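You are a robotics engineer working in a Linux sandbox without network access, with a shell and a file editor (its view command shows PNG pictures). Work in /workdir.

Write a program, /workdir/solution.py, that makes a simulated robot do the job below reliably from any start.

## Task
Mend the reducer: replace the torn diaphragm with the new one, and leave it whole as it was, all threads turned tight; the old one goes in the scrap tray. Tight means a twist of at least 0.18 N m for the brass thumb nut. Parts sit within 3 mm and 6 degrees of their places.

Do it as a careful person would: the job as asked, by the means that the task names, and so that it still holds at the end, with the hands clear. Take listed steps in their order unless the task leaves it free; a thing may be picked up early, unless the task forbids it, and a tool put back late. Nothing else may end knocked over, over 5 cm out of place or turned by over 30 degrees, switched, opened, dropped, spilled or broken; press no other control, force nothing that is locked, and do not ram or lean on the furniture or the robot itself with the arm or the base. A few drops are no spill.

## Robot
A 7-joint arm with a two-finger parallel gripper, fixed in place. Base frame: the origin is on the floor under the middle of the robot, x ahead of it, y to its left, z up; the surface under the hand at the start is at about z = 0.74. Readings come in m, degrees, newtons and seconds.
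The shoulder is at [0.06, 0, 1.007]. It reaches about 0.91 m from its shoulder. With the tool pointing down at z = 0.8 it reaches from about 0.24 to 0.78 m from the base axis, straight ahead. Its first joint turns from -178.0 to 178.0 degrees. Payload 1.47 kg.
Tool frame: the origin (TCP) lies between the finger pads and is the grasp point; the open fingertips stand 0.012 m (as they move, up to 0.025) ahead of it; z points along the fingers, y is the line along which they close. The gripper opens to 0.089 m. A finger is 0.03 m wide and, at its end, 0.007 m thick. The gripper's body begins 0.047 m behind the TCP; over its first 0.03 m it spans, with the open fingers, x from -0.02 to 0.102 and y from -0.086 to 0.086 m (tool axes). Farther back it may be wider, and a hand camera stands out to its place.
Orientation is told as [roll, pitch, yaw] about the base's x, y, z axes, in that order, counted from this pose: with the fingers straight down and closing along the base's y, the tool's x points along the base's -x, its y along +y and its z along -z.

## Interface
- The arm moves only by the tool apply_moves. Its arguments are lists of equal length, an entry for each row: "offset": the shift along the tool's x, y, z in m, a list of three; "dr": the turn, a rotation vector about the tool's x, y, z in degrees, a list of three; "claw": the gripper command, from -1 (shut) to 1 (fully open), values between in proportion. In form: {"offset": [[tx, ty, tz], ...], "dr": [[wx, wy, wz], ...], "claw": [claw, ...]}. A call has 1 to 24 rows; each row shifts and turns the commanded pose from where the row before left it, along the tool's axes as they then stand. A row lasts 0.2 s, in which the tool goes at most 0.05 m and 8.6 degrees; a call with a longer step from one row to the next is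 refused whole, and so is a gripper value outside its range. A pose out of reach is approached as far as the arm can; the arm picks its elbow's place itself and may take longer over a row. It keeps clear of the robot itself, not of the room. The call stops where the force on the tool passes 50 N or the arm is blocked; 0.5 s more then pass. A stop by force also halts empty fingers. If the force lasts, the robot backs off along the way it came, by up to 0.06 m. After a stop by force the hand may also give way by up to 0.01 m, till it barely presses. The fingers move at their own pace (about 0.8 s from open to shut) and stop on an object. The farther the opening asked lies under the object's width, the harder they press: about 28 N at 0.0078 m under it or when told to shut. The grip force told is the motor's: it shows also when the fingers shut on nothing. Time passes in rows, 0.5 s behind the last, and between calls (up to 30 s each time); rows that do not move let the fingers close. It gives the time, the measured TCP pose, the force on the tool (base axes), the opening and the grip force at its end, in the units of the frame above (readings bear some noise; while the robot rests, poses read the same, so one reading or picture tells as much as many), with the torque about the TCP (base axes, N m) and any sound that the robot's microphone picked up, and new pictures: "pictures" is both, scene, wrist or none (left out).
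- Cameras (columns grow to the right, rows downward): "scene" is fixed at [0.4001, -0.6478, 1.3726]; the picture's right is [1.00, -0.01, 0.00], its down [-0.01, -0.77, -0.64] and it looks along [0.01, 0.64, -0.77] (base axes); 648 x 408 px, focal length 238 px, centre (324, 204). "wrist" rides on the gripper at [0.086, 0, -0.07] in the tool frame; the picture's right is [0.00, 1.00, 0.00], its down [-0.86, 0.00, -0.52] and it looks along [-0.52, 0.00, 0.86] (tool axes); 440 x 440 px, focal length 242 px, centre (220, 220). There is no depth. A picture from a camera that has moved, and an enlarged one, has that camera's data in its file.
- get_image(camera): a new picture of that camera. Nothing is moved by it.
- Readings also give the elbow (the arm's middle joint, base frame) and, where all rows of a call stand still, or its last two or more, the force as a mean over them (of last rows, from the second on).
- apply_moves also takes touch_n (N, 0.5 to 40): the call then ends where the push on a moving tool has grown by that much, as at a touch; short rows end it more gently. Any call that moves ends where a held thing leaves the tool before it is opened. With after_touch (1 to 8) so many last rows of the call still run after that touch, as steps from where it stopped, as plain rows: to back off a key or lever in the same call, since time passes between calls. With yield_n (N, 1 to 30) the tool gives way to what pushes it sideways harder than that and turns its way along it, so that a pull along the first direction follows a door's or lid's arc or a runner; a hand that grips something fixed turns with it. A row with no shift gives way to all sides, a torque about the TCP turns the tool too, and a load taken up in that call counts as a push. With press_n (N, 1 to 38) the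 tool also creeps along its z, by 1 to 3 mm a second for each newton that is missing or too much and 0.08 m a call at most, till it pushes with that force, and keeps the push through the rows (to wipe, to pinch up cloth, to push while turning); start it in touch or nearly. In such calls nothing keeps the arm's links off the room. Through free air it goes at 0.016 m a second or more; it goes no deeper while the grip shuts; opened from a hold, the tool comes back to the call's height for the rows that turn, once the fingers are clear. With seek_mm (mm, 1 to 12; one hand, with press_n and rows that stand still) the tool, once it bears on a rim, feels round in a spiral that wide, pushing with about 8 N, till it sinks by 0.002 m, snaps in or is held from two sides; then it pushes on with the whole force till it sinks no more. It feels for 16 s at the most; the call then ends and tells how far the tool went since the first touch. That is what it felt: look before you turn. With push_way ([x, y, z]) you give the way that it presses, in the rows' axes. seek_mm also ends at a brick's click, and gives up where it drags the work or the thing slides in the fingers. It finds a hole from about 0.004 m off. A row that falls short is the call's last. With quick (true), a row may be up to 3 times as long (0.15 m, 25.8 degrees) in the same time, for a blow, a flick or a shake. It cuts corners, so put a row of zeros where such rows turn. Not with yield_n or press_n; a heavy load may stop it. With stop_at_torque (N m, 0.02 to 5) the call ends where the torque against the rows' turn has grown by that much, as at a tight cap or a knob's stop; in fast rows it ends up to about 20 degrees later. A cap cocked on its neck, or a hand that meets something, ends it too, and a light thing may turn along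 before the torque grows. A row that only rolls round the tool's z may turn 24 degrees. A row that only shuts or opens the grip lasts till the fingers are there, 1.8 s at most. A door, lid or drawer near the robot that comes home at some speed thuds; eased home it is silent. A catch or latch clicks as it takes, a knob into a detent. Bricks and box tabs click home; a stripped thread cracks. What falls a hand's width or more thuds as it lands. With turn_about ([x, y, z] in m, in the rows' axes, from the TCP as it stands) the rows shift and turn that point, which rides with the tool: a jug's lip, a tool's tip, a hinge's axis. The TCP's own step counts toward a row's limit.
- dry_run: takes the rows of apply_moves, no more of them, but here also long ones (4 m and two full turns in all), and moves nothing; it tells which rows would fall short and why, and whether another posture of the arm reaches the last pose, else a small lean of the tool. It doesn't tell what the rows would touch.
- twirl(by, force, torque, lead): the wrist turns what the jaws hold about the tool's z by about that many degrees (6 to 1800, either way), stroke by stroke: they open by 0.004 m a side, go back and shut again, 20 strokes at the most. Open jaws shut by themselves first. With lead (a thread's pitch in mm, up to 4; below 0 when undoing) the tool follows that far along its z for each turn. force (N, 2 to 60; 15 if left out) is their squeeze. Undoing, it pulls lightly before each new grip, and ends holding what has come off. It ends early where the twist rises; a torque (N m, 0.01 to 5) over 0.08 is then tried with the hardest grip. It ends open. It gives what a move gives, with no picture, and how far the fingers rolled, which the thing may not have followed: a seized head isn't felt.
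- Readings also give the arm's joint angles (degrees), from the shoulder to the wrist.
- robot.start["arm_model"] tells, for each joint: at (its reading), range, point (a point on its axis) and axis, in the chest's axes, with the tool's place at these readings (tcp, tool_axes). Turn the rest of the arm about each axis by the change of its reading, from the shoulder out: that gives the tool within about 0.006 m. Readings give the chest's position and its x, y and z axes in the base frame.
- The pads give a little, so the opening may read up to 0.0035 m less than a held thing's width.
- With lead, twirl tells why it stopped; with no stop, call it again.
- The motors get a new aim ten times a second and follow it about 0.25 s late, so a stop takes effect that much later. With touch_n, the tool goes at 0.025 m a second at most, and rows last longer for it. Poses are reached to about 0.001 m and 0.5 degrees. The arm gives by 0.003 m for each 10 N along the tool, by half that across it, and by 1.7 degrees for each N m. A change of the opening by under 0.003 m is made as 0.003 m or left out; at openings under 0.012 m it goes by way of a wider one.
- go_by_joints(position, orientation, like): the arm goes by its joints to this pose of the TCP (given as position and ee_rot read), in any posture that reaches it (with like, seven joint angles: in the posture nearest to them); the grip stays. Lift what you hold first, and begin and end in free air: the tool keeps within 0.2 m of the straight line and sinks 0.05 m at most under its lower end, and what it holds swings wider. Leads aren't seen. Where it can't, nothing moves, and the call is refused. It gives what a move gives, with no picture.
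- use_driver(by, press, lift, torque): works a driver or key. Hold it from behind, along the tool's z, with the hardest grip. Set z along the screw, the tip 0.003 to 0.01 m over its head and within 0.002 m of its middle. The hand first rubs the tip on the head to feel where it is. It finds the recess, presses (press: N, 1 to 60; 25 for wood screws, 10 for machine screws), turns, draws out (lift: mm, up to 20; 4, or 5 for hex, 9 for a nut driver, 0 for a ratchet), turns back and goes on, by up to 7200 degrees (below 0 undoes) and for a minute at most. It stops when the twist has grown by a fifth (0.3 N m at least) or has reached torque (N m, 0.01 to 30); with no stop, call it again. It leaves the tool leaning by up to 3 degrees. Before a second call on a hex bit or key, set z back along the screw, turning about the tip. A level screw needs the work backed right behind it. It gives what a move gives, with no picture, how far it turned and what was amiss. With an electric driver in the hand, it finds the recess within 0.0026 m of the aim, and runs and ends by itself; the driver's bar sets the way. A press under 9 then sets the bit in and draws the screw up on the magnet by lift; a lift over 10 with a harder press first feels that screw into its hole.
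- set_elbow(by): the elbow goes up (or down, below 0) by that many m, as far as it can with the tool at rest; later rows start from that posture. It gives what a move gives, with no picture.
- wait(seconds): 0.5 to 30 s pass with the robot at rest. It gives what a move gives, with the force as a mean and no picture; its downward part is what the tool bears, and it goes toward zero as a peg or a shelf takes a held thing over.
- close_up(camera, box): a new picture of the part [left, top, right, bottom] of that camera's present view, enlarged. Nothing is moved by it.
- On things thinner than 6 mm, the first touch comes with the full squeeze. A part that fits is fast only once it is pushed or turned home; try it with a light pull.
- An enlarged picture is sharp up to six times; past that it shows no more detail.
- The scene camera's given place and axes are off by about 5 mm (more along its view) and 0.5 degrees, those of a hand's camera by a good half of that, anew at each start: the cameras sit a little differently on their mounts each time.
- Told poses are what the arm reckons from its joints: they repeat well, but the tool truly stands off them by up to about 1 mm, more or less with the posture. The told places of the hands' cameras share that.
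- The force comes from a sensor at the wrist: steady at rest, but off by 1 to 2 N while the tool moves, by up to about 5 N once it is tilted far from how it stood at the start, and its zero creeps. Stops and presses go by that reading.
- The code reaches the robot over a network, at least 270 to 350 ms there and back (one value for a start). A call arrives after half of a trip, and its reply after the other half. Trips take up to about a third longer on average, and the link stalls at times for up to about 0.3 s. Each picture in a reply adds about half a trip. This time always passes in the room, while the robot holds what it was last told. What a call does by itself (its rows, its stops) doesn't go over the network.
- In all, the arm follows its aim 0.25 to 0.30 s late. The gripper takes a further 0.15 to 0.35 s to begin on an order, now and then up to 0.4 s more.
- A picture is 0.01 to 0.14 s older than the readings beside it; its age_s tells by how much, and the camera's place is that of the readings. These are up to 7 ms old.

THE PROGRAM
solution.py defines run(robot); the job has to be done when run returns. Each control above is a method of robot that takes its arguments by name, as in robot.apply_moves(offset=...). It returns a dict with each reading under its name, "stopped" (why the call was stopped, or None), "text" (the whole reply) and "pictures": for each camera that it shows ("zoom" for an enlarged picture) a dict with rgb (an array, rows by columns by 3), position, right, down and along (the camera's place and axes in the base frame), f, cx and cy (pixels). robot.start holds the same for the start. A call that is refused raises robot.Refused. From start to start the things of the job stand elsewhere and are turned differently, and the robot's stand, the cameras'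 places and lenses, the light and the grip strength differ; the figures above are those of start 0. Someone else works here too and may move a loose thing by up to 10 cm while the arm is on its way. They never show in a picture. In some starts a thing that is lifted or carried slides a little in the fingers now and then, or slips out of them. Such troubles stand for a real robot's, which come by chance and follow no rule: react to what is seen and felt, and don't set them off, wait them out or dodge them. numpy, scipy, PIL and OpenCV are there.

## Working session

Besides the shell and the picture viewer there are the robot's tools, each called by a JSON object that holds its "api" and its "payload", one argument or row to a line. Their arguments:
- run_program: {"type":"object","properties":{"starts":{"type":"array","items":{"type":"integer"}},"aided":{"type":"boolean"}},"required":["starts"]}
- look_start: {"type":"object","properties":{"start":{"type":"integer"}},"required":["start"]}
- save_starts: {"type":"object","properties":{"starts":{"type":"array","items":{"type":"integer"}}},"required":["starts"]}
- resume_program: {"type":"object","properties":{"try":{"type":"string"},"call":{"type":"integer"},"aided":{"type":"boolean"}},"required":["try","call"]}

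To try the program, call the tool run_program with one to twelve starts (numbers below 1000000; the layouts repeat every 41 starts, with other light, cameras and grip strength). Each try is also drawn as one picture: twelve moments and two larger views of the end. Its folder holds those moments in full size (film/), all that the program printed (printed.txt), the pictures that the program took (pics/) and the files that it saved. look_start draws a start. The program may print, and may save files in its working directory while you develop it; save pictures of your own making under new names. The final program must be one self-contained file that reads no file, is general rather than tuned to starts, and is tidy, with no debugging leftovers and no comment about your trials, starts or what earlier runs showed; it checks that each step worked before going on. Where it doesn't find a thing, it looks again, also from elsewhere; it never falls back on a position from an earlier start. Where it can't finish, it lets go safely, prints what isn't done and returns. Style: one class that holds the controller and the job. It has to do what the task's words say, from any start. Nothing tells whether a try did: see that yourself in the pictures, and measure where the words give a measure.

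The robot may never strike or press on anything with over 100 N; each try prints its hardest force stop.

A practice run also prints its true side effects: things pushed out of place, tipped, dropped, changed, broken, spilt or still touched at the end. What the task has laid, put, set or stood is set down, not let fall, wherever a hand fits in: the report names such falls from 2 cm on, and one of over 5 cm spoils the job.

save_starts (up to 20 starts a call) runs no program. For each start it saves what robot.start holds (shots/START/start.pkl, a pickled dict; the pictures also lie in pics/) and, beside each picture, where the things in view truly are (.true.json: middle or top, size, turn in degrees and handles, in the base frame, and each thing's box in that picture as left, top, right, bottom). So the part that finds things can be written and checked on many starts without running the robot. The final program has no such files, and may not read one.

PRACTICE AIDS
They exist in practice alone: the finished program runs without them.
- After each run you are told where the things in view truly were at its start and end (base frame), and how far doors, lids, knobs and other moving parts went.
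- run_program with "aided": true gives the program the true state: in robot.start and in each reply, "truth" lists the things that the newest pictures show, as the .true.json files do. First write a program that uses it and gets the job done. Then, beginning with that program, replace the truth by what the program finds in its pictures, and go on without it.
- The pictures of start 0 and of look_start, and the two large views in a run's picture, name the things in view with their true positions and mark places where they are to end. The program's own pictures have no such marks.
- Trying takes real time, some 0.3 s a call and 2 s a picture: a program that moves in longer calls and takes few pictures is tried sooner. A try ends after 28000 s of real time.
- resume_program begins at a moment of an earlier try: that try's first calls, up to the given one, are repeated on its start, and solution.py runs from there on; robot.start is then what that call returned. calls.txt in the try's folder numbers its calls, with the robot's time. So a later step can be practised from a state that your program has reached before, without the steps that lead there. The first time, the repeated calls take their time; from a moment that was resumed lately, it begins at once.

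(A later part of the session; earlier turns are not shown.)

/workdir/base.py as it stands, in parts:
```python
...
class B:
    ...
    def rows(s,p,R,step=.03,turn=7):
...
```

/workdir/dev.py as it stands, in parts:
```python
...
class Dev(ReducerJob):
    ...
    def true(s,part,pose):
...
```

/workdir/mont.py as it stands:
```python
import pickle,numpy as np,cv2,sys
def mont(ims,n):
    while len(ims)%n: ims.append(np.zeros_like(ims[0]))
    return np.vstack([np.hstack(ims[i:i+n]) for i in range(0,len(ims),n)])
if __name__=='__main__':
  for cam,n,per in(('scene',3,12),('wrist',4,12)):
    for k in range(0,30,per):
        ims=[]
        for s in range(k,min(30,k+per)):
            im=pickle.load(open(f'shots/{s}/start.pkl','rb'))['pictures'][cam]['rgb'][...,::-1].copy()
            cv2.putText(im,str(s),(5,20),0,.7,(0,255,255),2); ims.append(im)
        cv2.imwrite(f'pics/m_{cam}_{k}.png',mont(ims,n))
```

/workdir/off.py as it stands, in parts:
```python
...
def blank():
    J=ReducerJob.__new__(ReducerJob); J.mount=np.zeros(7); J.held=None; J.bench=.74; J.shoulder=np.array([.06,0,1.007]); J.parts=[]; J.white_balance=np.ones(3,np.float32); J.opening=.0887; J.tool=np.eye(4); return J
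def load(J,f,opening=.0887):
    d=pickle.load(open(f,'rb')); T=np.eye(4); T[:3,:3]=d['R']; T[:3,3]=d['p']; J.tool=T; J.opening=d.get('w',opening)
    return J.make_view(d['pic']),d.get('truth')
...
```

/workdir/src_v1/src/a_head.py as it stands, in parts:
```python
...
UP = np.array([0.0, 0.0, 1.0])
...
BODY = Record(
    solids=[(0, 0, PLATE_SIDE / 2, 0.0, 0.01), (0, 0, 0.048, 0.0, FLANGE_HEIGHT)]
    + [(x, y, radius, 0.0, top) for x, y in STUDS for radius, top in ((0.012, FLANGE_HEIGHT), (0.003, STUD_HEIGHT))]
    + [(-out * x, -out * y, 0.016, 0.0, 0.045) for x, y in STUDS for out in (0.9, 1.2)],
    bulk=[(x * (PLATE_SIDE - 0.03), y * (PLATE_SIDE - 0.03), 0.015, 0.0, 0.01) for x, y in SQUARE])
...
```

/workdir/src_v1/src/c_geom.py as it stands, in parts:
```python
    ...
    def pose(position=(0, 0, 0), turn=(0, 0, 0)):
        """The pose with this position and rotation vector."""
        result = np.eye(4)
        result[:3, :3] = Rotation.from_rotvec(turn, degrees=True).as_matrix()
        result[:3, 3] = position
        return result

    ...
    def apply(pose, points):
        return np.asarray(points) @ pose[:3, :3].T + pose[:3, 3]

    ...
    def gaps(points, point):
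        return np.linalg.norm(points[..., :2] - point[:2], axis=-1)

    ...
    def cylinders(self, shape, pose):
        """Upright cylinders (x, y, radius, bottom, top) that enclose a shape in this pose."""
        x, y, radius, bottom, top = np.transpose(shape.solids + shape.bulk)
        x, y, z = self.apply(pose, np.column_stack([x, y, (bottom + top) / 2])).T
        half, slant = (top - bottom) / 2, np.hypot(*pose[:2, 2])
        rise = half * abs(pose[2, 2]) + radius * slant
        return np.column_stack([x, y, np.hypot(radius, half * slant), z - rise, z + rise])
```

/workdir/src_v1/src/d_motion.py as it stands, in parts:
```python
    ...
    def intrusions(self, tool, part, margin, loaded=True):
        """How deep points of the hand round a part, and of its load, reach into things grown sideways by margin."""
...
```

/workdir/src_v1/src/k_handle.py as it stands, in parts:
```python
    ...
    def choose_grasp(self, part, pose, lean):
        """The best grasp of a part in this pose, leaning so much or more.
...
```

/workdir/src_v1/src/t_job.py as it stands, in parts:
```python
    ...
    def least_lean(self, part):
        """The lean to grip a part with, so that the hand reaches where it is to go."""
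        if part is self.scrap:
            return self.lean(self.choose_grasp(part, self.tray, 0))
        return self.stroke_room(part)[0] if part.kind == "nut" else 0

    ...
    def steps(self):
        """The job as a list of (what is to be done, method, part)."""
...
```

View /workdir/pics/a.png

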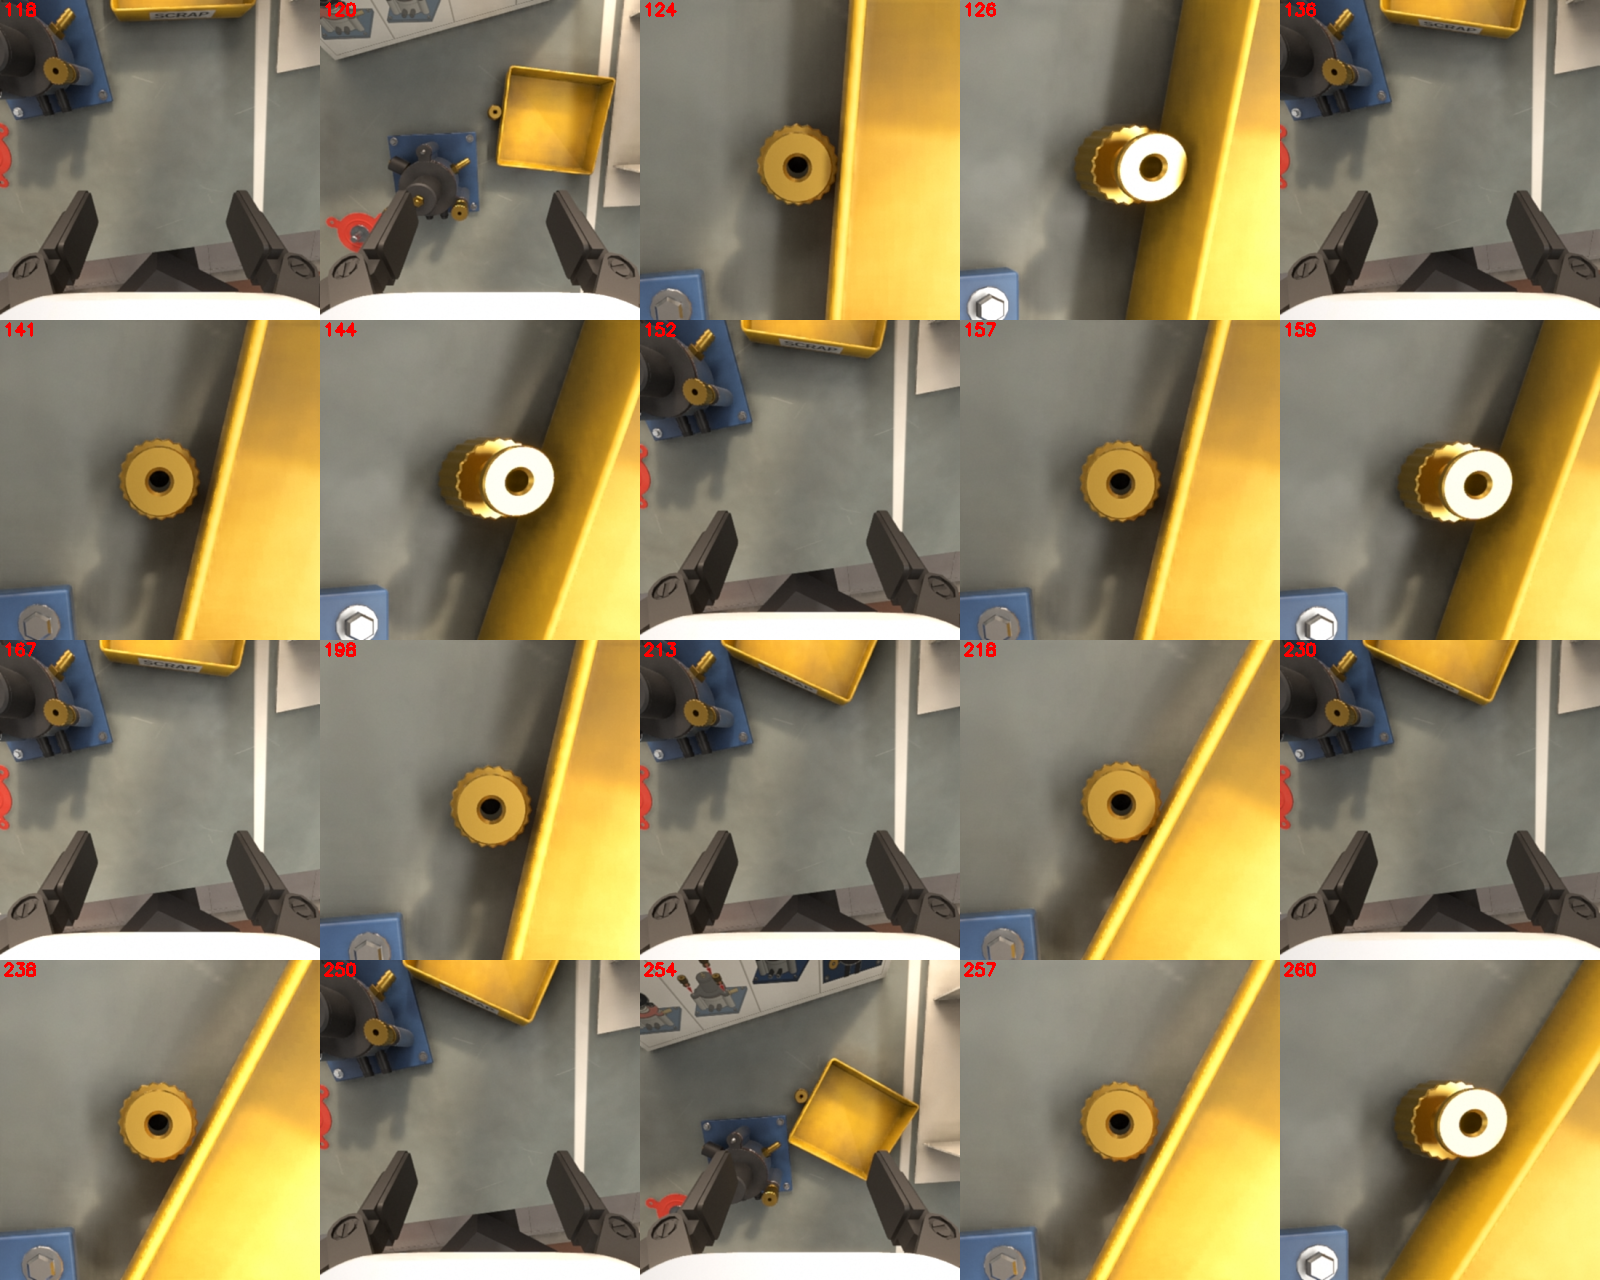

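```bash
cd /workdir && ls *.py *.sh | tr '\n' ' '; echo; cat off.py | head -60; grep -h "SLIP.*nut" runs/*/log.txt | cut -c1-140 | sort -u -k3 | tail -50; cat src/n_nuts.py
```

```text
L.sh S.sh base.py chk.py chk2.py chk3.py dev.py e1.py e10.py e11.py e12.py e13.py e14.py e15.py e2.py e3.py e4.py e5.py e6.py e7.py e8.py e9.py ed.py m.py mk.sh mont.py mp.py off.py p1.py p2.py p3.py pd.py pm.py ps.py pt.py ptr.py px.py solution.py solution_v1.py t1.py t10.py t10b.py t11.py t12.py t2.py t3.py t4.py t5.py t6.py t7.py t8.py t9.py t9b.py t_cal.py t_coarse.py t_col.py t_map.py tab.py tq.py tr.py v.py x1.py x2.py x3.py 
import numpy as np,cv2,pickle,json,glob
src=''.join(open(f).read() for f in sorted(glob.glob('/workdir/src/[a-y]_*.py')))
exec(src)
def blank():
    J=ReducerJob.__new__(ReducerJob); J.mount=np.zeros(7); J.held=None; J.bench=.74; J.shoulder=np.array([.06,0,1.007]); J.parts=[]; J.white_balance=np.ones(3,np.float32); J.opening=.0887; J.tool=np.eye(4); return J
def load(J,f,opening=.0887):
    d=pickle.load(open(f,'rb')); T=np.eye(4); T[:3,:3]=d['R']; T[:3,3]=d['p']; J.tool=T; J.opening=d.get('w',opening)
    return J.make_view(d['pic']),d.get('truth')
def mk(kind,colour='brass',pose=None): return Record(kind=kind,shape=SHAPES[kind],colour=colour,pose=pose,name=kind)
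def draw(J,v,part,pose,sc=2,txt=''):
    im=cv2.resize(np.clip(v.rgb,0,255).astype(np.uint8)[...,::-1].copy(),None,fx=sc,fy=sc,interpolation=cv2.INTER_CUBIC)
    p,t=J.outline(part.shape,pose,v)
    for q in J.project(v,J.apply(pose,p)): cv2.circle(im,tuple(np.round(((q+.5)*sc-.5)*8).astype(int)),8,(0,255,0),-1,cv2.LINE_AA,3)
    cv2.putText(im,txt,(4,16),0,.55,(0,255,255),1,cv2.LINE_AA)
    return im
from mont import mont
np.set_printoptions(precision=4,suppress=True,linewidth=150)
def loadF(run,k):
    d=pickle.load(open(f'/workdir/runs/{run}/F{k:03d}.pkl','rb')); vs=[]
    for v in d['views']:
        v=Record(**v); v.rgb=cv2.imdecode(v.rgb,1).astype(np.float32)/.8
        if v.load: v.load=(SHAPES[d['kind']] if abs(v.load[0]['height']-SHAPES[d['kind']].height)<1e-4 else Record(**v.load[0]),v.load[1])
        vs.append(v)
    d['views']=vs; d['part']=mk(d['kind'],d['colour'],d['pose']); return Record(**d)
SLIP c171 far thumb nut at [71.7, -41.9, 60.3] ERR [0.1, 68.9, 60.2] ttilt 180 z[0.74, 0.765] w 0.0
SLIP c575 left thumb nut at [-112.3, 10.4, 47.0]  w 0.0
SLIP c604 left thumb nut at [-121.0, -30.0, 63.2] ERR [-66.0, 7.1, 41.7] ttilt 0 z[0.74, 0.765] w 0.0
SLIP c168 left thumb nut at [-141.3, -13.7, 20.4] ERR [-4.4, 3.1, 19.5] ttilt 0 z[0.74, 0.765] w 0.0
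SLIP c187 left thumb nut at [-145.6, -28.4, 30.2]  w 0.0
SLIP c117 left thumb nut at [-38.9, 41.3, 104.0] ERR [-2.4, 93.6, 38.8] ttilt 0 z[0.805, 0.83] w 0.0
SLIP c294 left thumb nut at [-52.0, 72.7, 74.6] ERR [-16.4, 125.0, 8.7] ttilt 0 z[0.805, 0.83] w 0.0
SLIP c120 left thumb nut at [-54.8, 54.5, 74.9] ERR [4.1, 1.3, 64.0] ttilt 0 z[0.75, 0.775] w 0.0
SLIP c653 right thumb nut at [-128.4, -201.3, 132.9] ERR [70.7, -49.5, 115.5] ttilt 0 z[0.74, 0.765] w 0.0
SLIP c185 right thumb nut at [-137.6, -148.5, 30.0] ERR [-2.7, -29.7, 28.7] ttilt 90 z[0.735, 0.77] w 0.0
SLIP c224 right thumb nut at [-138.9, 92.2, 16.4] ERR [-2.4, -5.9, 16.7] ttilt 0 z[0.74, 0.765] w 0.0
SLIP c471 right thumb nut at [-155.3, -116.9, 29.7] ERR [9.5, 25.8, 28.4] ttilt 90 z[0.736, 0.769] w 0.0
SLIP c443 right thumb nut at [-155.7, 86.0, 30.2]  w 0.0
SLIP c313 right thumb nut at [-164.8, 115.2, 29.8] ERR [13.8, 52.9, 29.6] ttilt 180 z[0.74, 0.765] w 0.0
SLIP c177 right thumb nut at [-165.1, 114.9, 30.1]  w 0.0
SLIP c356 right thumb nut at [-167.6, -128.1, 29.5] ERR [107.1, -191.1, 28.2] ttilt 90 z[0.74, 0.766] w 0.0
SLIP c224 right thumb nut at [-191.6, 105.2, 39.1]  w 0.0
SLIP c572 right thumb nut at [-33.9, -52.0, 93.6] ERR [-5.0, -103.7, 28.4] ttilt 0 z[0.805, 0.83] w 0.0
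SLIP c331 right thumb nut at [-33.9, -53.6, 90.1] ERR [-2.7, -106.2, 25.5] ttilt 0 z[0.805, 0.83] w 0.0
SLIP c564 right thumb nut at [-41.0, -57.6, 82.3] ERR [-9.1, -110.3, 17.7] ttilt 0 z[0.805, 0.83] w 0.0
SLIP c252 right thumb nut at [-43.0, -59.4, 81.7] ERR [-10.5, -111.3, 16.6] ttilt 0 z[0.805, 0.83] w 0.0
SLIP c512 right thumb nut at [-43.0, -59.7, 82.2] ERR [-10.9, -111.6, 17.1] ttilt 0 z[0.805, 0.83] w 0.0
SLIP c290 right thumb nut at [-46.8, -61.2, 81.4] ERR [46.2, 58.4, 81.1] ttilt 180 z[0.74, 0.765] w 0.0
SLIP c616 right thumb nut at [-48.8, -62.0, 83.0] ERR [-16.3, -114.9, 18.4] ttilt 0 z[0.805, 0.83] w 0.0
SLIP c513 right thumb nut at [-49.7, -54.4, 80.5] ERR [-25.3, -105.9, 15.2] ttilt 0 z[0.805, 0.83] w 0.0
SLIP c264 right thumb nut at [-49.8, -29.1, 79.3]  w 0.0
SLIP c113 right thumb nut at [-51.3, -56.3, 81.6] ERR [-2.2, -110.1, 16.1] ttilt 0 z[0.805, 0.83] w 0.0
SLIP c427 right thumb nut at [-56.6, -21.0, 75.0] ERR [7.0, 39.2, 61.4] ttilt 160 z[0.749, 0.783] w 0.0
SLIP c404 right thumb nut at [-60.5, -69.2, 67.7] ERR [-25.3, -123.3, 2.4] ttilt 0 z[0.805, 0.83] w 0.0
SLIP c181 right thumb nut at [-62.5, -60.0, 72.4] ERR [-11.7, -116.0, 6.8] ttilt 0 z[0.805, 0.83] w 0.0
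SLIP c381 right thumb nut at [-70.4, -74.3, 63.4]  w 0.0
SLIP c116 right thumb nut at [-70.6, -73.6, 49.5] ERR [-34.3, -127.8, -15.2] ttilt 0 z[0.805, 0.83] w 0.0
SLIP c701 right thumb nut at [-71.3, -2.4, 68.7] ERR [-130.5, 9.9, 4.1] ttilt 0 z[0.805, 0.83] w 0.0
SLIP c117 right thumb nut at [-72.7, -76.1, 48.1] ERR [68.4, 8.4, 47.8] ttilt 180 z[0.74, 0.765] w 0.0
SLIP c197 right thumb nut at [-77.1, -80.6, 45.0] ERR [53.6, 13.1, 45.4] ttilt 180 z[0.74, 0.765] w 0.0
SLIP c113 right thumb nut at [-77.6, -78.2, 44.8] ERR [41.5, 12.9, 43.6] ttilt 90 z[0.736, 0.77] w 0.0
SLIP left thumb nut at [-102.3, 66.1, 24.4] ERR [-2.1, -11.4, 24.9] ttilt 0 z[0.74, 0.765] w 0.0
SLIP left thumb nut at [-103.2, 66.5, 24.6] ERR [-42.9, -41.2, 25.1] ttilt 180 z[0.74, 0.765]
SLIP left thumb nut at [-106.3, 65.0, 17.5] ERR [-2.1, -1.3, 18.0] ttilt 0 z[0.74, 0.765] w 0.0
SLIP left thumb nut at [-134.1, 108.0, 19.4] ERR [-1.3, -7.5, 20.1] ttilt 0 z[0.74, 0.765] w 0.0
SLIP left thumb nut at [-158.8, -116.1, 34.9] ERR [17.5, 55.7, 34.6] ttilt 180 z[0.74, 0.765] w 0.0
SLIP left thumb nut at [-30.5, 52.3, 91.4] ERR [-0.3, -0.0, 21.3] ttilt 0 z[0.81, 0.835]
SLIP left thumb nut at [-30.7, 52.6, 127.6] ERR [1.1, 0.2, 57.0] ttilt 0 z[0.81, 0.835]
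SLIP left thumb nut at [-56.4, 67.3, 75.4] ERR [-26.3, -29.5, 76.1] ttilt 0 z[0.74, 0.765] w 0.0
SLIP left thumb nut at [-57.5, 16.5, 101.8] ERR [72.4, 5.1, 37.7] ttilt 0 z[0.805, 0.83] w 0.0
SLIP far thumb nut at [-60.8, 62.1, 96.7] ERR [-0.4, 32.5, 32.2] ttilt 0 z[0.805, 0.83]
SLIP left thumb nut at [-66.3, 68.1, 71.6] ERR [-48.8, -137.4, 70.3] ttilt 90 z[0.737, 0.769] w 0.0
SLIP left thumb nut at [-80.6, -17.3, 64.5] ERR [25.0, 56.3, 0.0] ttilt 0 z[0.805, 0.83]
SLIP right thumb nut at [-89.5, -203.5, 126.8] ERR [14.7, 27.6, 126.0] ttilt 90 z[0.737, 0.768]
SLIP left thumb nut at [-92.1, 86.1, 127.1] ERR [210.3, -40.3, 127.1] ttilt 0 z[0.74, 0.765]

    # ---------------------------------------------------------------- the threads

    def stroke_room(self, nut):
        """How far the hand must lean to reach a nut's stud, and how far it can then turn to either side."""
        top, outward = self.raised(nut.home, 0.06), self.outward(nut.home[:3, 3])
        if self.reaches(self.grasp_pose(nut, top, outward, 0)):
            return 0, MOST_TURN
        poses = [(top, 0), (nut.home, -60), (nut.home, 60)]
        for lean in range(4, 30):
            if all(self.reaches(self.grasp_pose(nut, pose, outward + turn, lean - 2)) for pose, turn in poses):
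                return lean, 60
        raise Trouble(f"the stud of the {nut.name} is out of reach")

    def swing(self, centre, angle, rise=0.0, pace=22.5, rest=False, **options):
        """Turn the hand about the upright through centre, anticlockwise from above, rising as it goes."""
        if self.tilt(self.tool) > 179 and self.gap(centre, self.tool[:3, 3]) < 0.001:
            count = int(np.ceil(abs(angle) / pace))
            path = [self.tool @ self.pose(-UP * rise * share, -UP * angle * share)
                    for share in np.arange(1, count + 1) / count]
        else:
            count = int(np.ceil(abs(angle) / min(pace, 8.0)))
            path = [self.pose(centre + UP * rise * share, UP * angle * share) @ self.pose(-centre) @ self.tool
                    for share in np.arange(1, count + 1) / count]
        return self.follow(path + path[-1:] * 3 * rest, **options)

    def turn_nut(self, angle, extra_rise=0.0, **options):
        """Turn the held nut along its thread. Tells whether it went all the way."""
        centre = (self.tool @ self.in_hand)[:3, 3]
        return self.swing(centre, angle, PITCH * angle / 360 + extra_rise, **options)

    def wind(self, nut, rise, turn, lean):
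        """Put the open fingers round a nut on its stud, the hand turned this far from outward."""
        if self.held:
            self.release(NUT_PLAY)
        nut.pose = self.raised(nut.home, rise)
        heading = self.outward(nut.home[:3, 3]) + turn
        if abs(heading - self.heading(self.tool)) > 2:
            self.swing(nut.home[:3, 3] if lean else self.tool[:3, 3], heading - self.heading(self.tool))
        grasp = self.grasp_pose(nut, nut.pose, self.heading(self.tool), lean)
        if np.abs(self.apply(grasp - self.tool, [UP * 0.02, -UP * 0.03])).max() > 0.0008:
            self.move(grasp)

    def straddle(self, nut, rise, lean):
        """Bring the open fingers down round a nut on its stud."""
        grasp = self.grasp_pose(nut, self.raised(nut.home, rise), self.outward(nut.home[:3, 3]), lean)
        if self.gap(grasp[:3, 3], self.tool[:3, 3]) > 0.003 or abs(self.heading(grasp) - self.heading(self.tool)) > 5:
            self.travel(self.raised(grasp, 0.025))
        self.set_opening(nut.shape.width + 0.006)
        self.reach_down(nut, grasp)

    def comes_off(self, rest):
        """Pull lightly on the held nut, rest being the force without a pull. Tells whether it came."""
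        clear = self.tool[2, 3] + 0.005
        for _ in range(8):
            if rest[2] - self.force[2] > 2.5:
                break
            if self.tool[2, 3] > clear:
                return True
            self.move(self.raised(self.easing(rest) @ self.tool, 0.002), 0.001, rest=True)
        return False

    def unscrew(self, nut):
        """Turn a nut off its stud, stroke by stroke, and keep it in the hand."""
        lean, half = self.stroke_room(nut)
        rise = max(0.0, nut.pose[2, 3] - nut.home[2, 3])
        self.straddle(nut, rise, lean)
        loosening = 40
        while rise < 0.012:
            self.wind(nut, min(rise, 0.007), -half, lean)
            rest = self.force
            self.grip(nut)
            if loosening:
                self.turn_nut(loosening, pace=4)
            self.turn_nut(2 * half - loosening, 0.002, rest=True)
            rise, loosening = rise + PITCH * half / 180, 0
            if self.comes_off(rest):
                return
        self.release()
        raise Trouble(f"the {nut.name} does not come off")

    def start_thread(self, nut):
        """Set the held nut on its stud and turn it till a light pull shows that the thread has caught."""
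        _, half = self.stroke_room(nut)
        stud = self.raised(nut.home, STUD_HEIGHT - NUT_HEIGHT)
        self.carry(self.tool_for(self.facing(stud), 0.014))
        for shift in FEELERS:
            self.check_grip()
            start = self.facing(self.pose(shift) @ stud)
            stroke = [self.tool_for(start @ self.pose(turn=UP * half * share)) for share in (1, 0.5, 0, -0.5, -1)]
            if not all(self.reaches(tool, SPARE_REACH) and self.lean(tool) > -8 for tool in stroke):
                raise Setback(f"the {nut.name} has swung in the fingers")
            self.move(self.raised(stroke[0], 0.007))
            self.move(self.raised(stroke[0], 0.002), 0.002, rest=True)
            rest = self.force
            self.lower(self.raised(stud, -0.002))
            self.turn_nut(-2 * half, -0.0003, pace=12, stop_at_torque=SNUG_TORQUE)
            if not self.comes_off(rest):
                return
            self.move(self.raised(stroke[2], 0.007))
        raise Setback(f"the thread of the {nut.name} does not catch")

    def run_down(self, nut, rise):
        """Turn a nut down its stud till it is snug."""
        lean, half = self.stroke_room(nut)
        while rise > -0.004:
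            self.wind(nut, max(rise, 0.0), half, lean)
            self.grip(nut)
            if not self.turn_nut(-2 * half, pace=22.5 if rise > 0.002 else 11.5, stop_at_torque=SNUG_TORQUE):
                self.release(NUT_PLAY)
                return
            rise -= PITCH * half / 180
        self.release(NUT_PLAY)
        raise Setback(f"the {nut.name} turns without getting tight")

    def twist(self, nut):
        """The torque on the hand about a nut's stud, anticlockwise from above."""
        return (self.moment + np.cross(self.tool[:3, 3] - nut.home[:3, 3], self.force))[2]

    def tighten(self, nut):
        """Turn a snug nut on, a little at a time, till the wrist feels the full torque.

        The torque trembles while the nut turns, so it is taken as the mean of the last few readings.
        """
        lean, _ = self.stroke_room(nut)
        self.straddle(nut, 0.0, lean)
        self.wind(nut, 0.0, 45, lean)
        rest, readings, highest = self.twist(nut), [], 0.0
        self.grip(nut)
        while highest < AIMED_TORQUE and len(readings) < 40:
            self.turn_nut(-2, pace=1)
            readings.append(self.twist(nut) - rest)
            highest = max(highest, sum(readings[-4:]) / 4)
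        self.release(NUT_PLAY)
        if highest < TIGHT_TORQUE:
            self.run_down(nut, 0.0)
            raise Setback(f"the {nut.name} does not get tight")
        print(f"The {nut.name} is tightened to {highest:.2f} N m.")
```

```bash
cd /workdir && for f in pd.py ptr.py px.py ed.py S.sh L.sh; do echo "## $f"; cat $f; done; grep -l choose_grasp *.py; ls shots | wc -l; ls shots/0 shots/0/pics; python3 -c "
import json;print(json.dumps([t for t in json.load(open('shots/0/pics/000_scene.true.json'))],indent=None)[:1800])"
```

```text
## pd.py


class Dropper(Dev):
    def carry(s,goal):
        if not hasattr(s,'rng'): s.rng=np.random.default_rng(int(abs(s.base[1,3])*1e5)+SEED); s.drops=0
        if s.rng.random()<P.get(s.held.kind,.3) and s.drops<6 and getattr(s.held,'drops',0)<2:
            path=s.lowest_way(goal)[:-1]
            if len(path)>3:
                w=np.array([(t@s.in_hand)[2,3]-s.bench for t in path]).clip(.002); k=s.rng.choice(len(path),p=w/w.sum())
                s.drops+=1; s.held.drops=getattr(s.held,'drops',0)+1; s.follow(path[:k+1]); c=s.claw; s.set_opening(s.opening+.008); s.feel(); s.claw=c; s.follow([s.tool]); s.log('DROP held'); s.held.grip_opening and s.lose_load()
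        super().carry(goal)
SEED=1; P={'nut':.25,'cover':.4,'seat with spring':.5,'diaphragm':.3}
Dev=Dropper
## ptr.py


class Wrong(Dev):
    once=True
    def park(s):
        if s.held is s.scrap and s.once:
            s.once=False; g=np.random.default_rng(int(s.base[0,3]*1e6)); a=np.radians(s.bearing(s.tray[:3,3]-s.base[:3,3])+g.uniform(-50,10))
            d=g.uniform(.04,.1)*np.array([np.cos(a),np.sin(a),0]); s.tray=s.pose(d)@s.tray; s.log('DROP tray belief shifted',r1(d),'call',s.robot.n)
        super().park()
Dev=Wrong
## px.py


class Stress(Dev):
    arm=0
    def carry(s,goal):
        if s.arm and s.held.name in s.names:
            path=s.lowest_way(goal)[:-1]
            if len(path)>3:
                s.arm-=1
                w=np.array([(t@s.in_hand)[2,3]-s.bench for t in path]).clip(.002); k=s.rng.choice(len(path),p=w/w.sum())
                s.follow(path[:k+1],touch_n=8); c=s.claw; s.set_opening(s.opening+.008); s.feel(); s.claw=c; s.follow([s.tool]); s.log('DROP held'); s.held.grip_opening and s.lose_load()
        super().carry(goal)
    def steps(s):
        full=super().steps(); s.rng=np.random.default_rng(int(round(s.base[0,3]*20))*1000+int(round(s.base[1,3]*20))+SEED*100000)
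        n0,n1,n2,old,new,seat,spring,cover=s.parts
        def arm(p): s.arm=1; s.names=[p.name]
        def lose(p):
            arm(p)
            try:
                s.take(p,s.locate(p,s.least_lean(p))); s.carry(s.tool_for(s.facing(p.home),.021))
            except Setback as e: s.log('SETBACK',e)
        if MODE=='nut':
            n=s.parts[s.rng.integers(3)]
            return [full[0],('take off',s.remove,n)]+[('lose',lose,n),('take off',s.remove,n)]*N
        A=lambda p:('arm',arm,p)
        if MODE=='cover': return full[:4]+[A(cover),full[4],full[5],full[6],A(old)]+full[7:11]+[A(cover),full[11],A(cover),full[4],A(cover),full[11]]
        if MODE=='seat': return full[:5]+[A(seat),full[5],full[6],full[7],A(new),full[8]]+[A(seat),full[9],full[10]]
        if MODE=='dia': return full[:7]+[A(old),full[7]]+[A(new),full[8],('take off',s.remove,new)]*N
Dev=Stress
MODE='cover'; N=2; SEED=3
## ed.py
import re
def rep(f,a,b,n=1):
    p='/workdir/src/'+f if not f.startswith('/') else f; s=open(p).read()
    assert a in s,(f,a); open(p,'w').write(s.replace(a,b) if n==0 else s.replace(a,b,n))
def meth(f,name,new):
    p='/workdir/src/'+f; s=open(p).read()
    m=re.search(r'(    @staticmethod\n)?    def %s\(.*?(?=\n    @staticmethod\n|\n    def |\n    # -----|\Z)'%name,s,re.S); assert m,name
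    new=new.strip('\n')
    s=s[:m.start()]+(new+'\n' if new else '')+s[m.end()+(0 if new else 1):]; open(p,'w').write(s.rstrip('\n')+'\n')
## S.sh
#!/bin/bash
# summary of a run
for d in /workdir/runs/$1_*; do echo "== $(basename $d) $(grep ^CAL $d/log.txt | sed 's/.* r /r /' | tr '\n' ' ') $(grep ^END $d/log.txt) nocol:$(grep -c NOCOL $d/log.txt) examine:$(grep -c ' examine ' $d/log.txt) low:$(grep -E '^F[0-9]+ (measure|settle) (nut|cover|seat|spring)' $d/log.txt | grep -E 'sh 0\.[0-5]' | cut -d' ' -f1 | tr '\n' ' ')"; grep -E "^(SETBACK|SLIP|DROP|Trace)" $d/log.txt | grep -v "slipped out" | sed 's/ERR \[[^]]*\]//; s/ thumb nut//' | cut -c1-150; done
## L.sh
#!/bin/bash
# L.sh rundir from to : log lines between call numbers
awk -v a=$2 -v b=$3 '/^  M[0-9]/{n=substr($1,2)+0} n>=a && n<=b' /workdir/runs/$1/log.txt | sed 's/ cpu[0-9.]*//; s/ttilt 0 //; s/STOP stopped in row \([0-9]*\): the force on.*/TOUCH\1/; s/STOP stopped in row \([0-9]*\): the torque.*/TORQ\1/; s/, /,/g; s/^  //; s/\([^0-9]\)0\./\1./g' | cut -c1-${4:-170}
e9.py
solution.py
solution_v1.py
30
shots/0:
pics
start.pkl

shots/0/pics:
000_scene.json
000_scene.png
000_scene.true.json
000_wrist.json
000_wrist.png
000_wrist.true.json
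["time_s", "things"]
```

```bash
cd /workdir && cat e9.py | head -40; python3 -c "
import json
for t in json.load(open('shots/0/pics/000_scene.true.json'))['things']: print({k:v for k,v in t.items() if k in('name','centre','top','size','yaw')})"; nproc
```

```text
from ed import *
rep('d_motion.py','self.opening < self.held_width - 0.004','self.opening < self.held.shape.width - 0.006')
rep('k_handle.py','self.held, self.held_width, part.blocked = part, self.opening, []','self.held, part.blocked = part, []')
rep('b_init.py',' = self.held_width','')
rep('d_motion.py','''touch_n=3)
            self.set_opening(self.opening + FINGER_PLAY)''','''touch_n=3)
        self.set_opening(self.opening + FINGER_PLAY)''')
p='/workdir/src/a_head.py'; s=open(p).read()
for old,sure in (('tips=0.008, period=0, blot=False, topples=True',.62),('tips=0.017, period=120, blot=False, topples=False',.45),('tips=0.007, period=0, blot=True, topples=True',.4),
   ('tips=0.0018, period=0, blot=False, topples=True',.7),('tips=0.0018, period=0, blot=True, topples=False',.6),('tips=0.0045, period=120, blot=False, topples=False',.42)):
    assert old in s; a,b=old.split(', period'); s=s.replace(old,a+',\n        period'+b+', sure=%s'%sure)
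s=s.replace('''A part looks the same when turned by its period (0: round).
''','''A part looks the same when turned by its period (0: round). It counts as found when the
# share "sure" of its outline lies on edges in two pictures.
''')
s=s.replace('''# The share of a fitted outline that must lie on edges of the picture.
LEAST_SHARE = 0.42
SURE_SHARE = 0.55
''','''# The share of a fitted outline that must lie on edges for a single picture to be trusted.
LEAST_SHARE = 0.38
''')
a=s.index('BODY = '); b=s.index('TRAY = Record')
s=s[:a]+'''BODY = Record(
    solids=[(0, 0, PLATE_SIDE / 2, 0.0, 0.01), (0, 0, 0.048, 0.0, FLANGE_HEIGHT)]
    + [(x, y, radius, 0.0, top) for x, y in STUDS for radius, top in ((0.012, FLANGE_HEIGHT), (0.003, STUD_HEIGHT))]
    + [(-out * x, -out * y, 0.016, 0.0, 0.045) for x, y in STUDS for out in (0.9, 1.2)],
    bulk=[(x * (PLATE_SIDE - 0.03), y * (PLATE_SIDE - 0.03), 0.015, 0.0, 0.01) for x, y in SQUARE])
'''+s[b:]
s=s.replace("# The room that the reducer's body and the tray take up.","# The room that the reducer's body (plate, flange, posts, studs, fittings) and the tray take up.")
open(p,'w').write(s)
meth('i_parts.py','is_sure','')
rep('i_parts.py','if not self.is_sure(part, share):','if share < shape.sure:')
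rep('i_parts.py','self.is_sure(part, share) and','share > shape.sure and')
rep('i_parts.py','0.8 * LEAST_SHARE','0.9 * LEAST_SHARE')
rep('i_parts.py','''    def has_colour(self, view, part, pose):
        colours = [part.colour] + ["brass"] * (part.kind == "seat with spring")
        for (_, _, radius, bottom, top), colour in zip(part.shape.solids, colours):''','''    @staticmethod
    def colours(part):
        return [part.colour] + ["brass"] * (part.kind == "seat with spring")

{'name': 'diaphragm', 'centre': [0.589, -0.194, 0.751], 'size': [0.127, 0.118, 0.022], 'yaw': -73.0}
{'name': 'reducer cover', 'centre': [0.546, -0.405, 0.827], 'size': [0.127, 0.118, 0.055], 'yaw': -135.0}
{'name': 'brass thumb nut', 'centre': [0.58, -0.438, 0.817], 'size': [0.026, 0.026, 0.025], 'yaw': -135.0}
{'name': 'brass thumb nut', 'centre': [0.553, -0.338, 0.817], 'size': [0.026, 0.026, 0.025], 'yaw': -135.0}
{'name': 'brass thumb nut', 'centre': [0.479, -0.412, 0.817], 'size': [0.026, 0.026, 0.025], 'yaw': -135.0}
{'name': 'torn diaphragm', 'centre': [0.546, -0.405, 0.809], 'size': [0.127, 0.118, 0.022], 'yaw': -135.0}
{'name': 'scrap', 'top': [0.456, -0.61, 0.744], 'size': [0.164, 0.154], 'yaw': -144.0}
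2
```

```bash
cd /workdir && cat > gm.py <<'E'
import sys
from off import *
from multiprocessing import Pool
def world(s):
    T=[t for f in glob.glob(f'shots/{s}/pics/*.true.json') for t in json.load(open(f))['things']]
    g=lambda n:next(t for t in T if t['name']==n)
    c=g('reducer cover'); yaw=c['yaw']+90; J=blank()
    J.base=J.pose([c['centre'][0],c['centre'][1],.74],UP*yaw)@J.pose((-.0128,0,0))
    t=g('scrap'); J.tray=J.pose(t['top'],UP*(t['yaw']+90))
    J.free_place=lambda p:None
    J.steps(); n0,n1,n2,old,new,seat,spring,cover=J.parts
    d=g('diaphragm'); new.pose=J.pose([*d['centre'][:2],.74],UP*(d['yaw']+90))@J.pose((-.0128,0,0))
    return J
def nutpose(J,p,kind,a=0):
    if kind=='up': return J.pose(p)
    if kind=='down': return J.pose(p+UP*.025,(180,0,0))
    return J.pose(p+UP*.0122,UP*a)@J.pose(turn=(0,84,0))@J.pose(-UP*.0125)
def classify(J,nut,pose):
    nut.pose=pose
    try: g=J.choose_grasp(nut,pose,J.least_lean(nut))
    except Setback: return 'R'
    d=lambda:J.intrusions(g,nut,0.0,loaded=False).max()
    if d()<.0035: return '.'
    t,J.tray=J.tray,None; x=d(); J.tray=t
    return 'T' if x<.0035 else 'B'
def grid(a):
    s,kind=a; J=world(s); nut=J.parts[0]; rows=[]; rng=np.random.default_rng(0)
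    for x in np.arange(.15,-.151,-.015):
        r=''
        for y in np.arange(.15,-.211,-.01):
            p=J.apply(J.base,(x,y,0)); q=J.apply(np.linalg.inv(J.tray),p)
            if max(abs(q[:2]))<.0825+.013: r+='#'; continue
            if max(abs(x),abs(y))<.085: p=p+UP*.01
            elif max(abs(x),abs(y))<.085+.013: r+=' '; continue
            C=J.cylinders(BODY,J.base); C=C[C[:,4]>.76]
            if np.any(J.gaps(C,p)<C[:,2]+.011): r+='#'; continue
            r+=classify(J,nut,nutpose(J,p,kind,rng.uniform(0,360)))
        rows.append(r)
    return rows
if __name__=='__main__':
  for s in sys.argv[1:]:
    with Pool(2) as P: G=P.map(grid,[(int(s),k) for k in ('up','down','side')])
    print('start',s); print('\n'.join(' | '.join(r) for r in zip(*G)))
E
time OMP_NUM_THREADS=1 python3 gm.py 0 20
```

```text
start 0
..........................TT######### | ..........................TT######### | R.....RR......BR.....RRRRTTT#########
..........................T########## | ..........................T########## | RRR.RR......B.R....RR....RT##########
..........................T########## | ..........................T########## | R.....R...RB..RR.....R...TT##########
..........................B########## | ..........................T########## | ......R.......R...BB...BBTT##########
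......                   .T########## | ......                   BT########## | ......                   BB##########
...... ...B...###.B.B... .########### | ...... ......B###BB..... B########### | ....B. .BBBBBB###BB.B... B###########
...... .###BB#####BB###. B########### | ...... .###BB#####BB###. T########### | ....B. B###BB#####BB###. B###########
...... ################# B########### | ...... ################# T########### | ...B.B ################# B###########
...... ################# B########### | ...... ################# B########### | ....BB ################# B###########
...... .###############B ############ | ...... B###############B ############ | ....BB B###############B ############
...... .BB###########BB. .........T## | ...... BBB###########BBB T.........## | .....B BBB###########BBB .BBTBTTTTT##
...... ..#############B. ............ | ...... ..#############.. ............ | .....B .B#############B. .......TTT..
...... .###############. ............ | ...... .###############. ............ | ...... .###############B ............
...... ..#############.. ............ | ...... ..#############B. ............ | .....B BB#############.. B...B.......
...... ....BB#####BB.... ............ | ...... ...BBB#####BBB... ............ | .....B .BBBBB#####BBB... ............
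...... ......#####...... ............ | ...... .....B#####B..... ............ | ...... ....BB#####B.B... B...........
......                   ............ | ......                   ............ | ......                   ............
..................................... | ........B............................ | B.......B.B.BBBBBB...................
..................................... | ...........B......................... | ...............B.....................
..................................... | ..................................... | B....................................
..................................... | ..................................... | .....................................
start 20
..................................... | ..................................... | .R..R..R..R.R.RR..R...RR....RRR.RR.R.
..................................... | ..................................... | ..R.R.R..R..RRRB.BB.RR..R..RRR...R...
..................................... | ..................................... | ......R..RBRR..R...........RR.R....RR
..................................... | ............B..B..B.................. | .R.R.....BB.BRRBRBRBBBBR.TT.T.TTRT..T
......                   .......TTT## | ......                   .........T## | .R....                   RRTTT.TTTT##
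...... ....B.B###B.B....############# | ...... ...BBBB###BBBB..T############# | RRR..B B.BBBBB###BBRBRBB#############
...... .###BB#####BB###B############# | ...... .###BB#####BB###B############# | ....BB B###BB#####BB###B#############
...... ################# ############ | ...... ################# ############ | .R.... ################# ############
...... ################# ############ | ...... ################# ############ | ....BB ################# ############
...... B###############B ############ | ...... .###############B ############ | ...... B###############B ############
...... .BB###########BBB ############ | ...... .BB###########BBB ############ | .B...B BBB###########BBB ############
...... ..#############B. ############ | ...... .B#############BB ############ | ....B. BB#############BB ############
...... .###############. ############ | ...... .###############. ############ | .....B .###############T ############
...... ..#############.. .########### | ...... ..#############BT T########### | ...... BB#############.B B###########
...... ....BB#####BB.... .########### | ...... ...BBB#####BBB... T########### | ...... ...BBB#####BBB..T B###########
...... ......#####...... .########### | ...... ....BB#####BB.... .########### | ...... ...B.B#####BBB... B###########
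......                   .########### | ......                   .########### | ......                   T###########
..........B.........B...B.######T.... | ..........................######T.... | ..........B..BBBBB.......T######TTTT.
..................................... | ..................................... | ........BB...B.............T..T...T..
..................................... | ..................................... | .....................................
..................................... | ..................................... | .....................................
real	2m12.581s
user	4m1.457s
sys	0m0.265s
```

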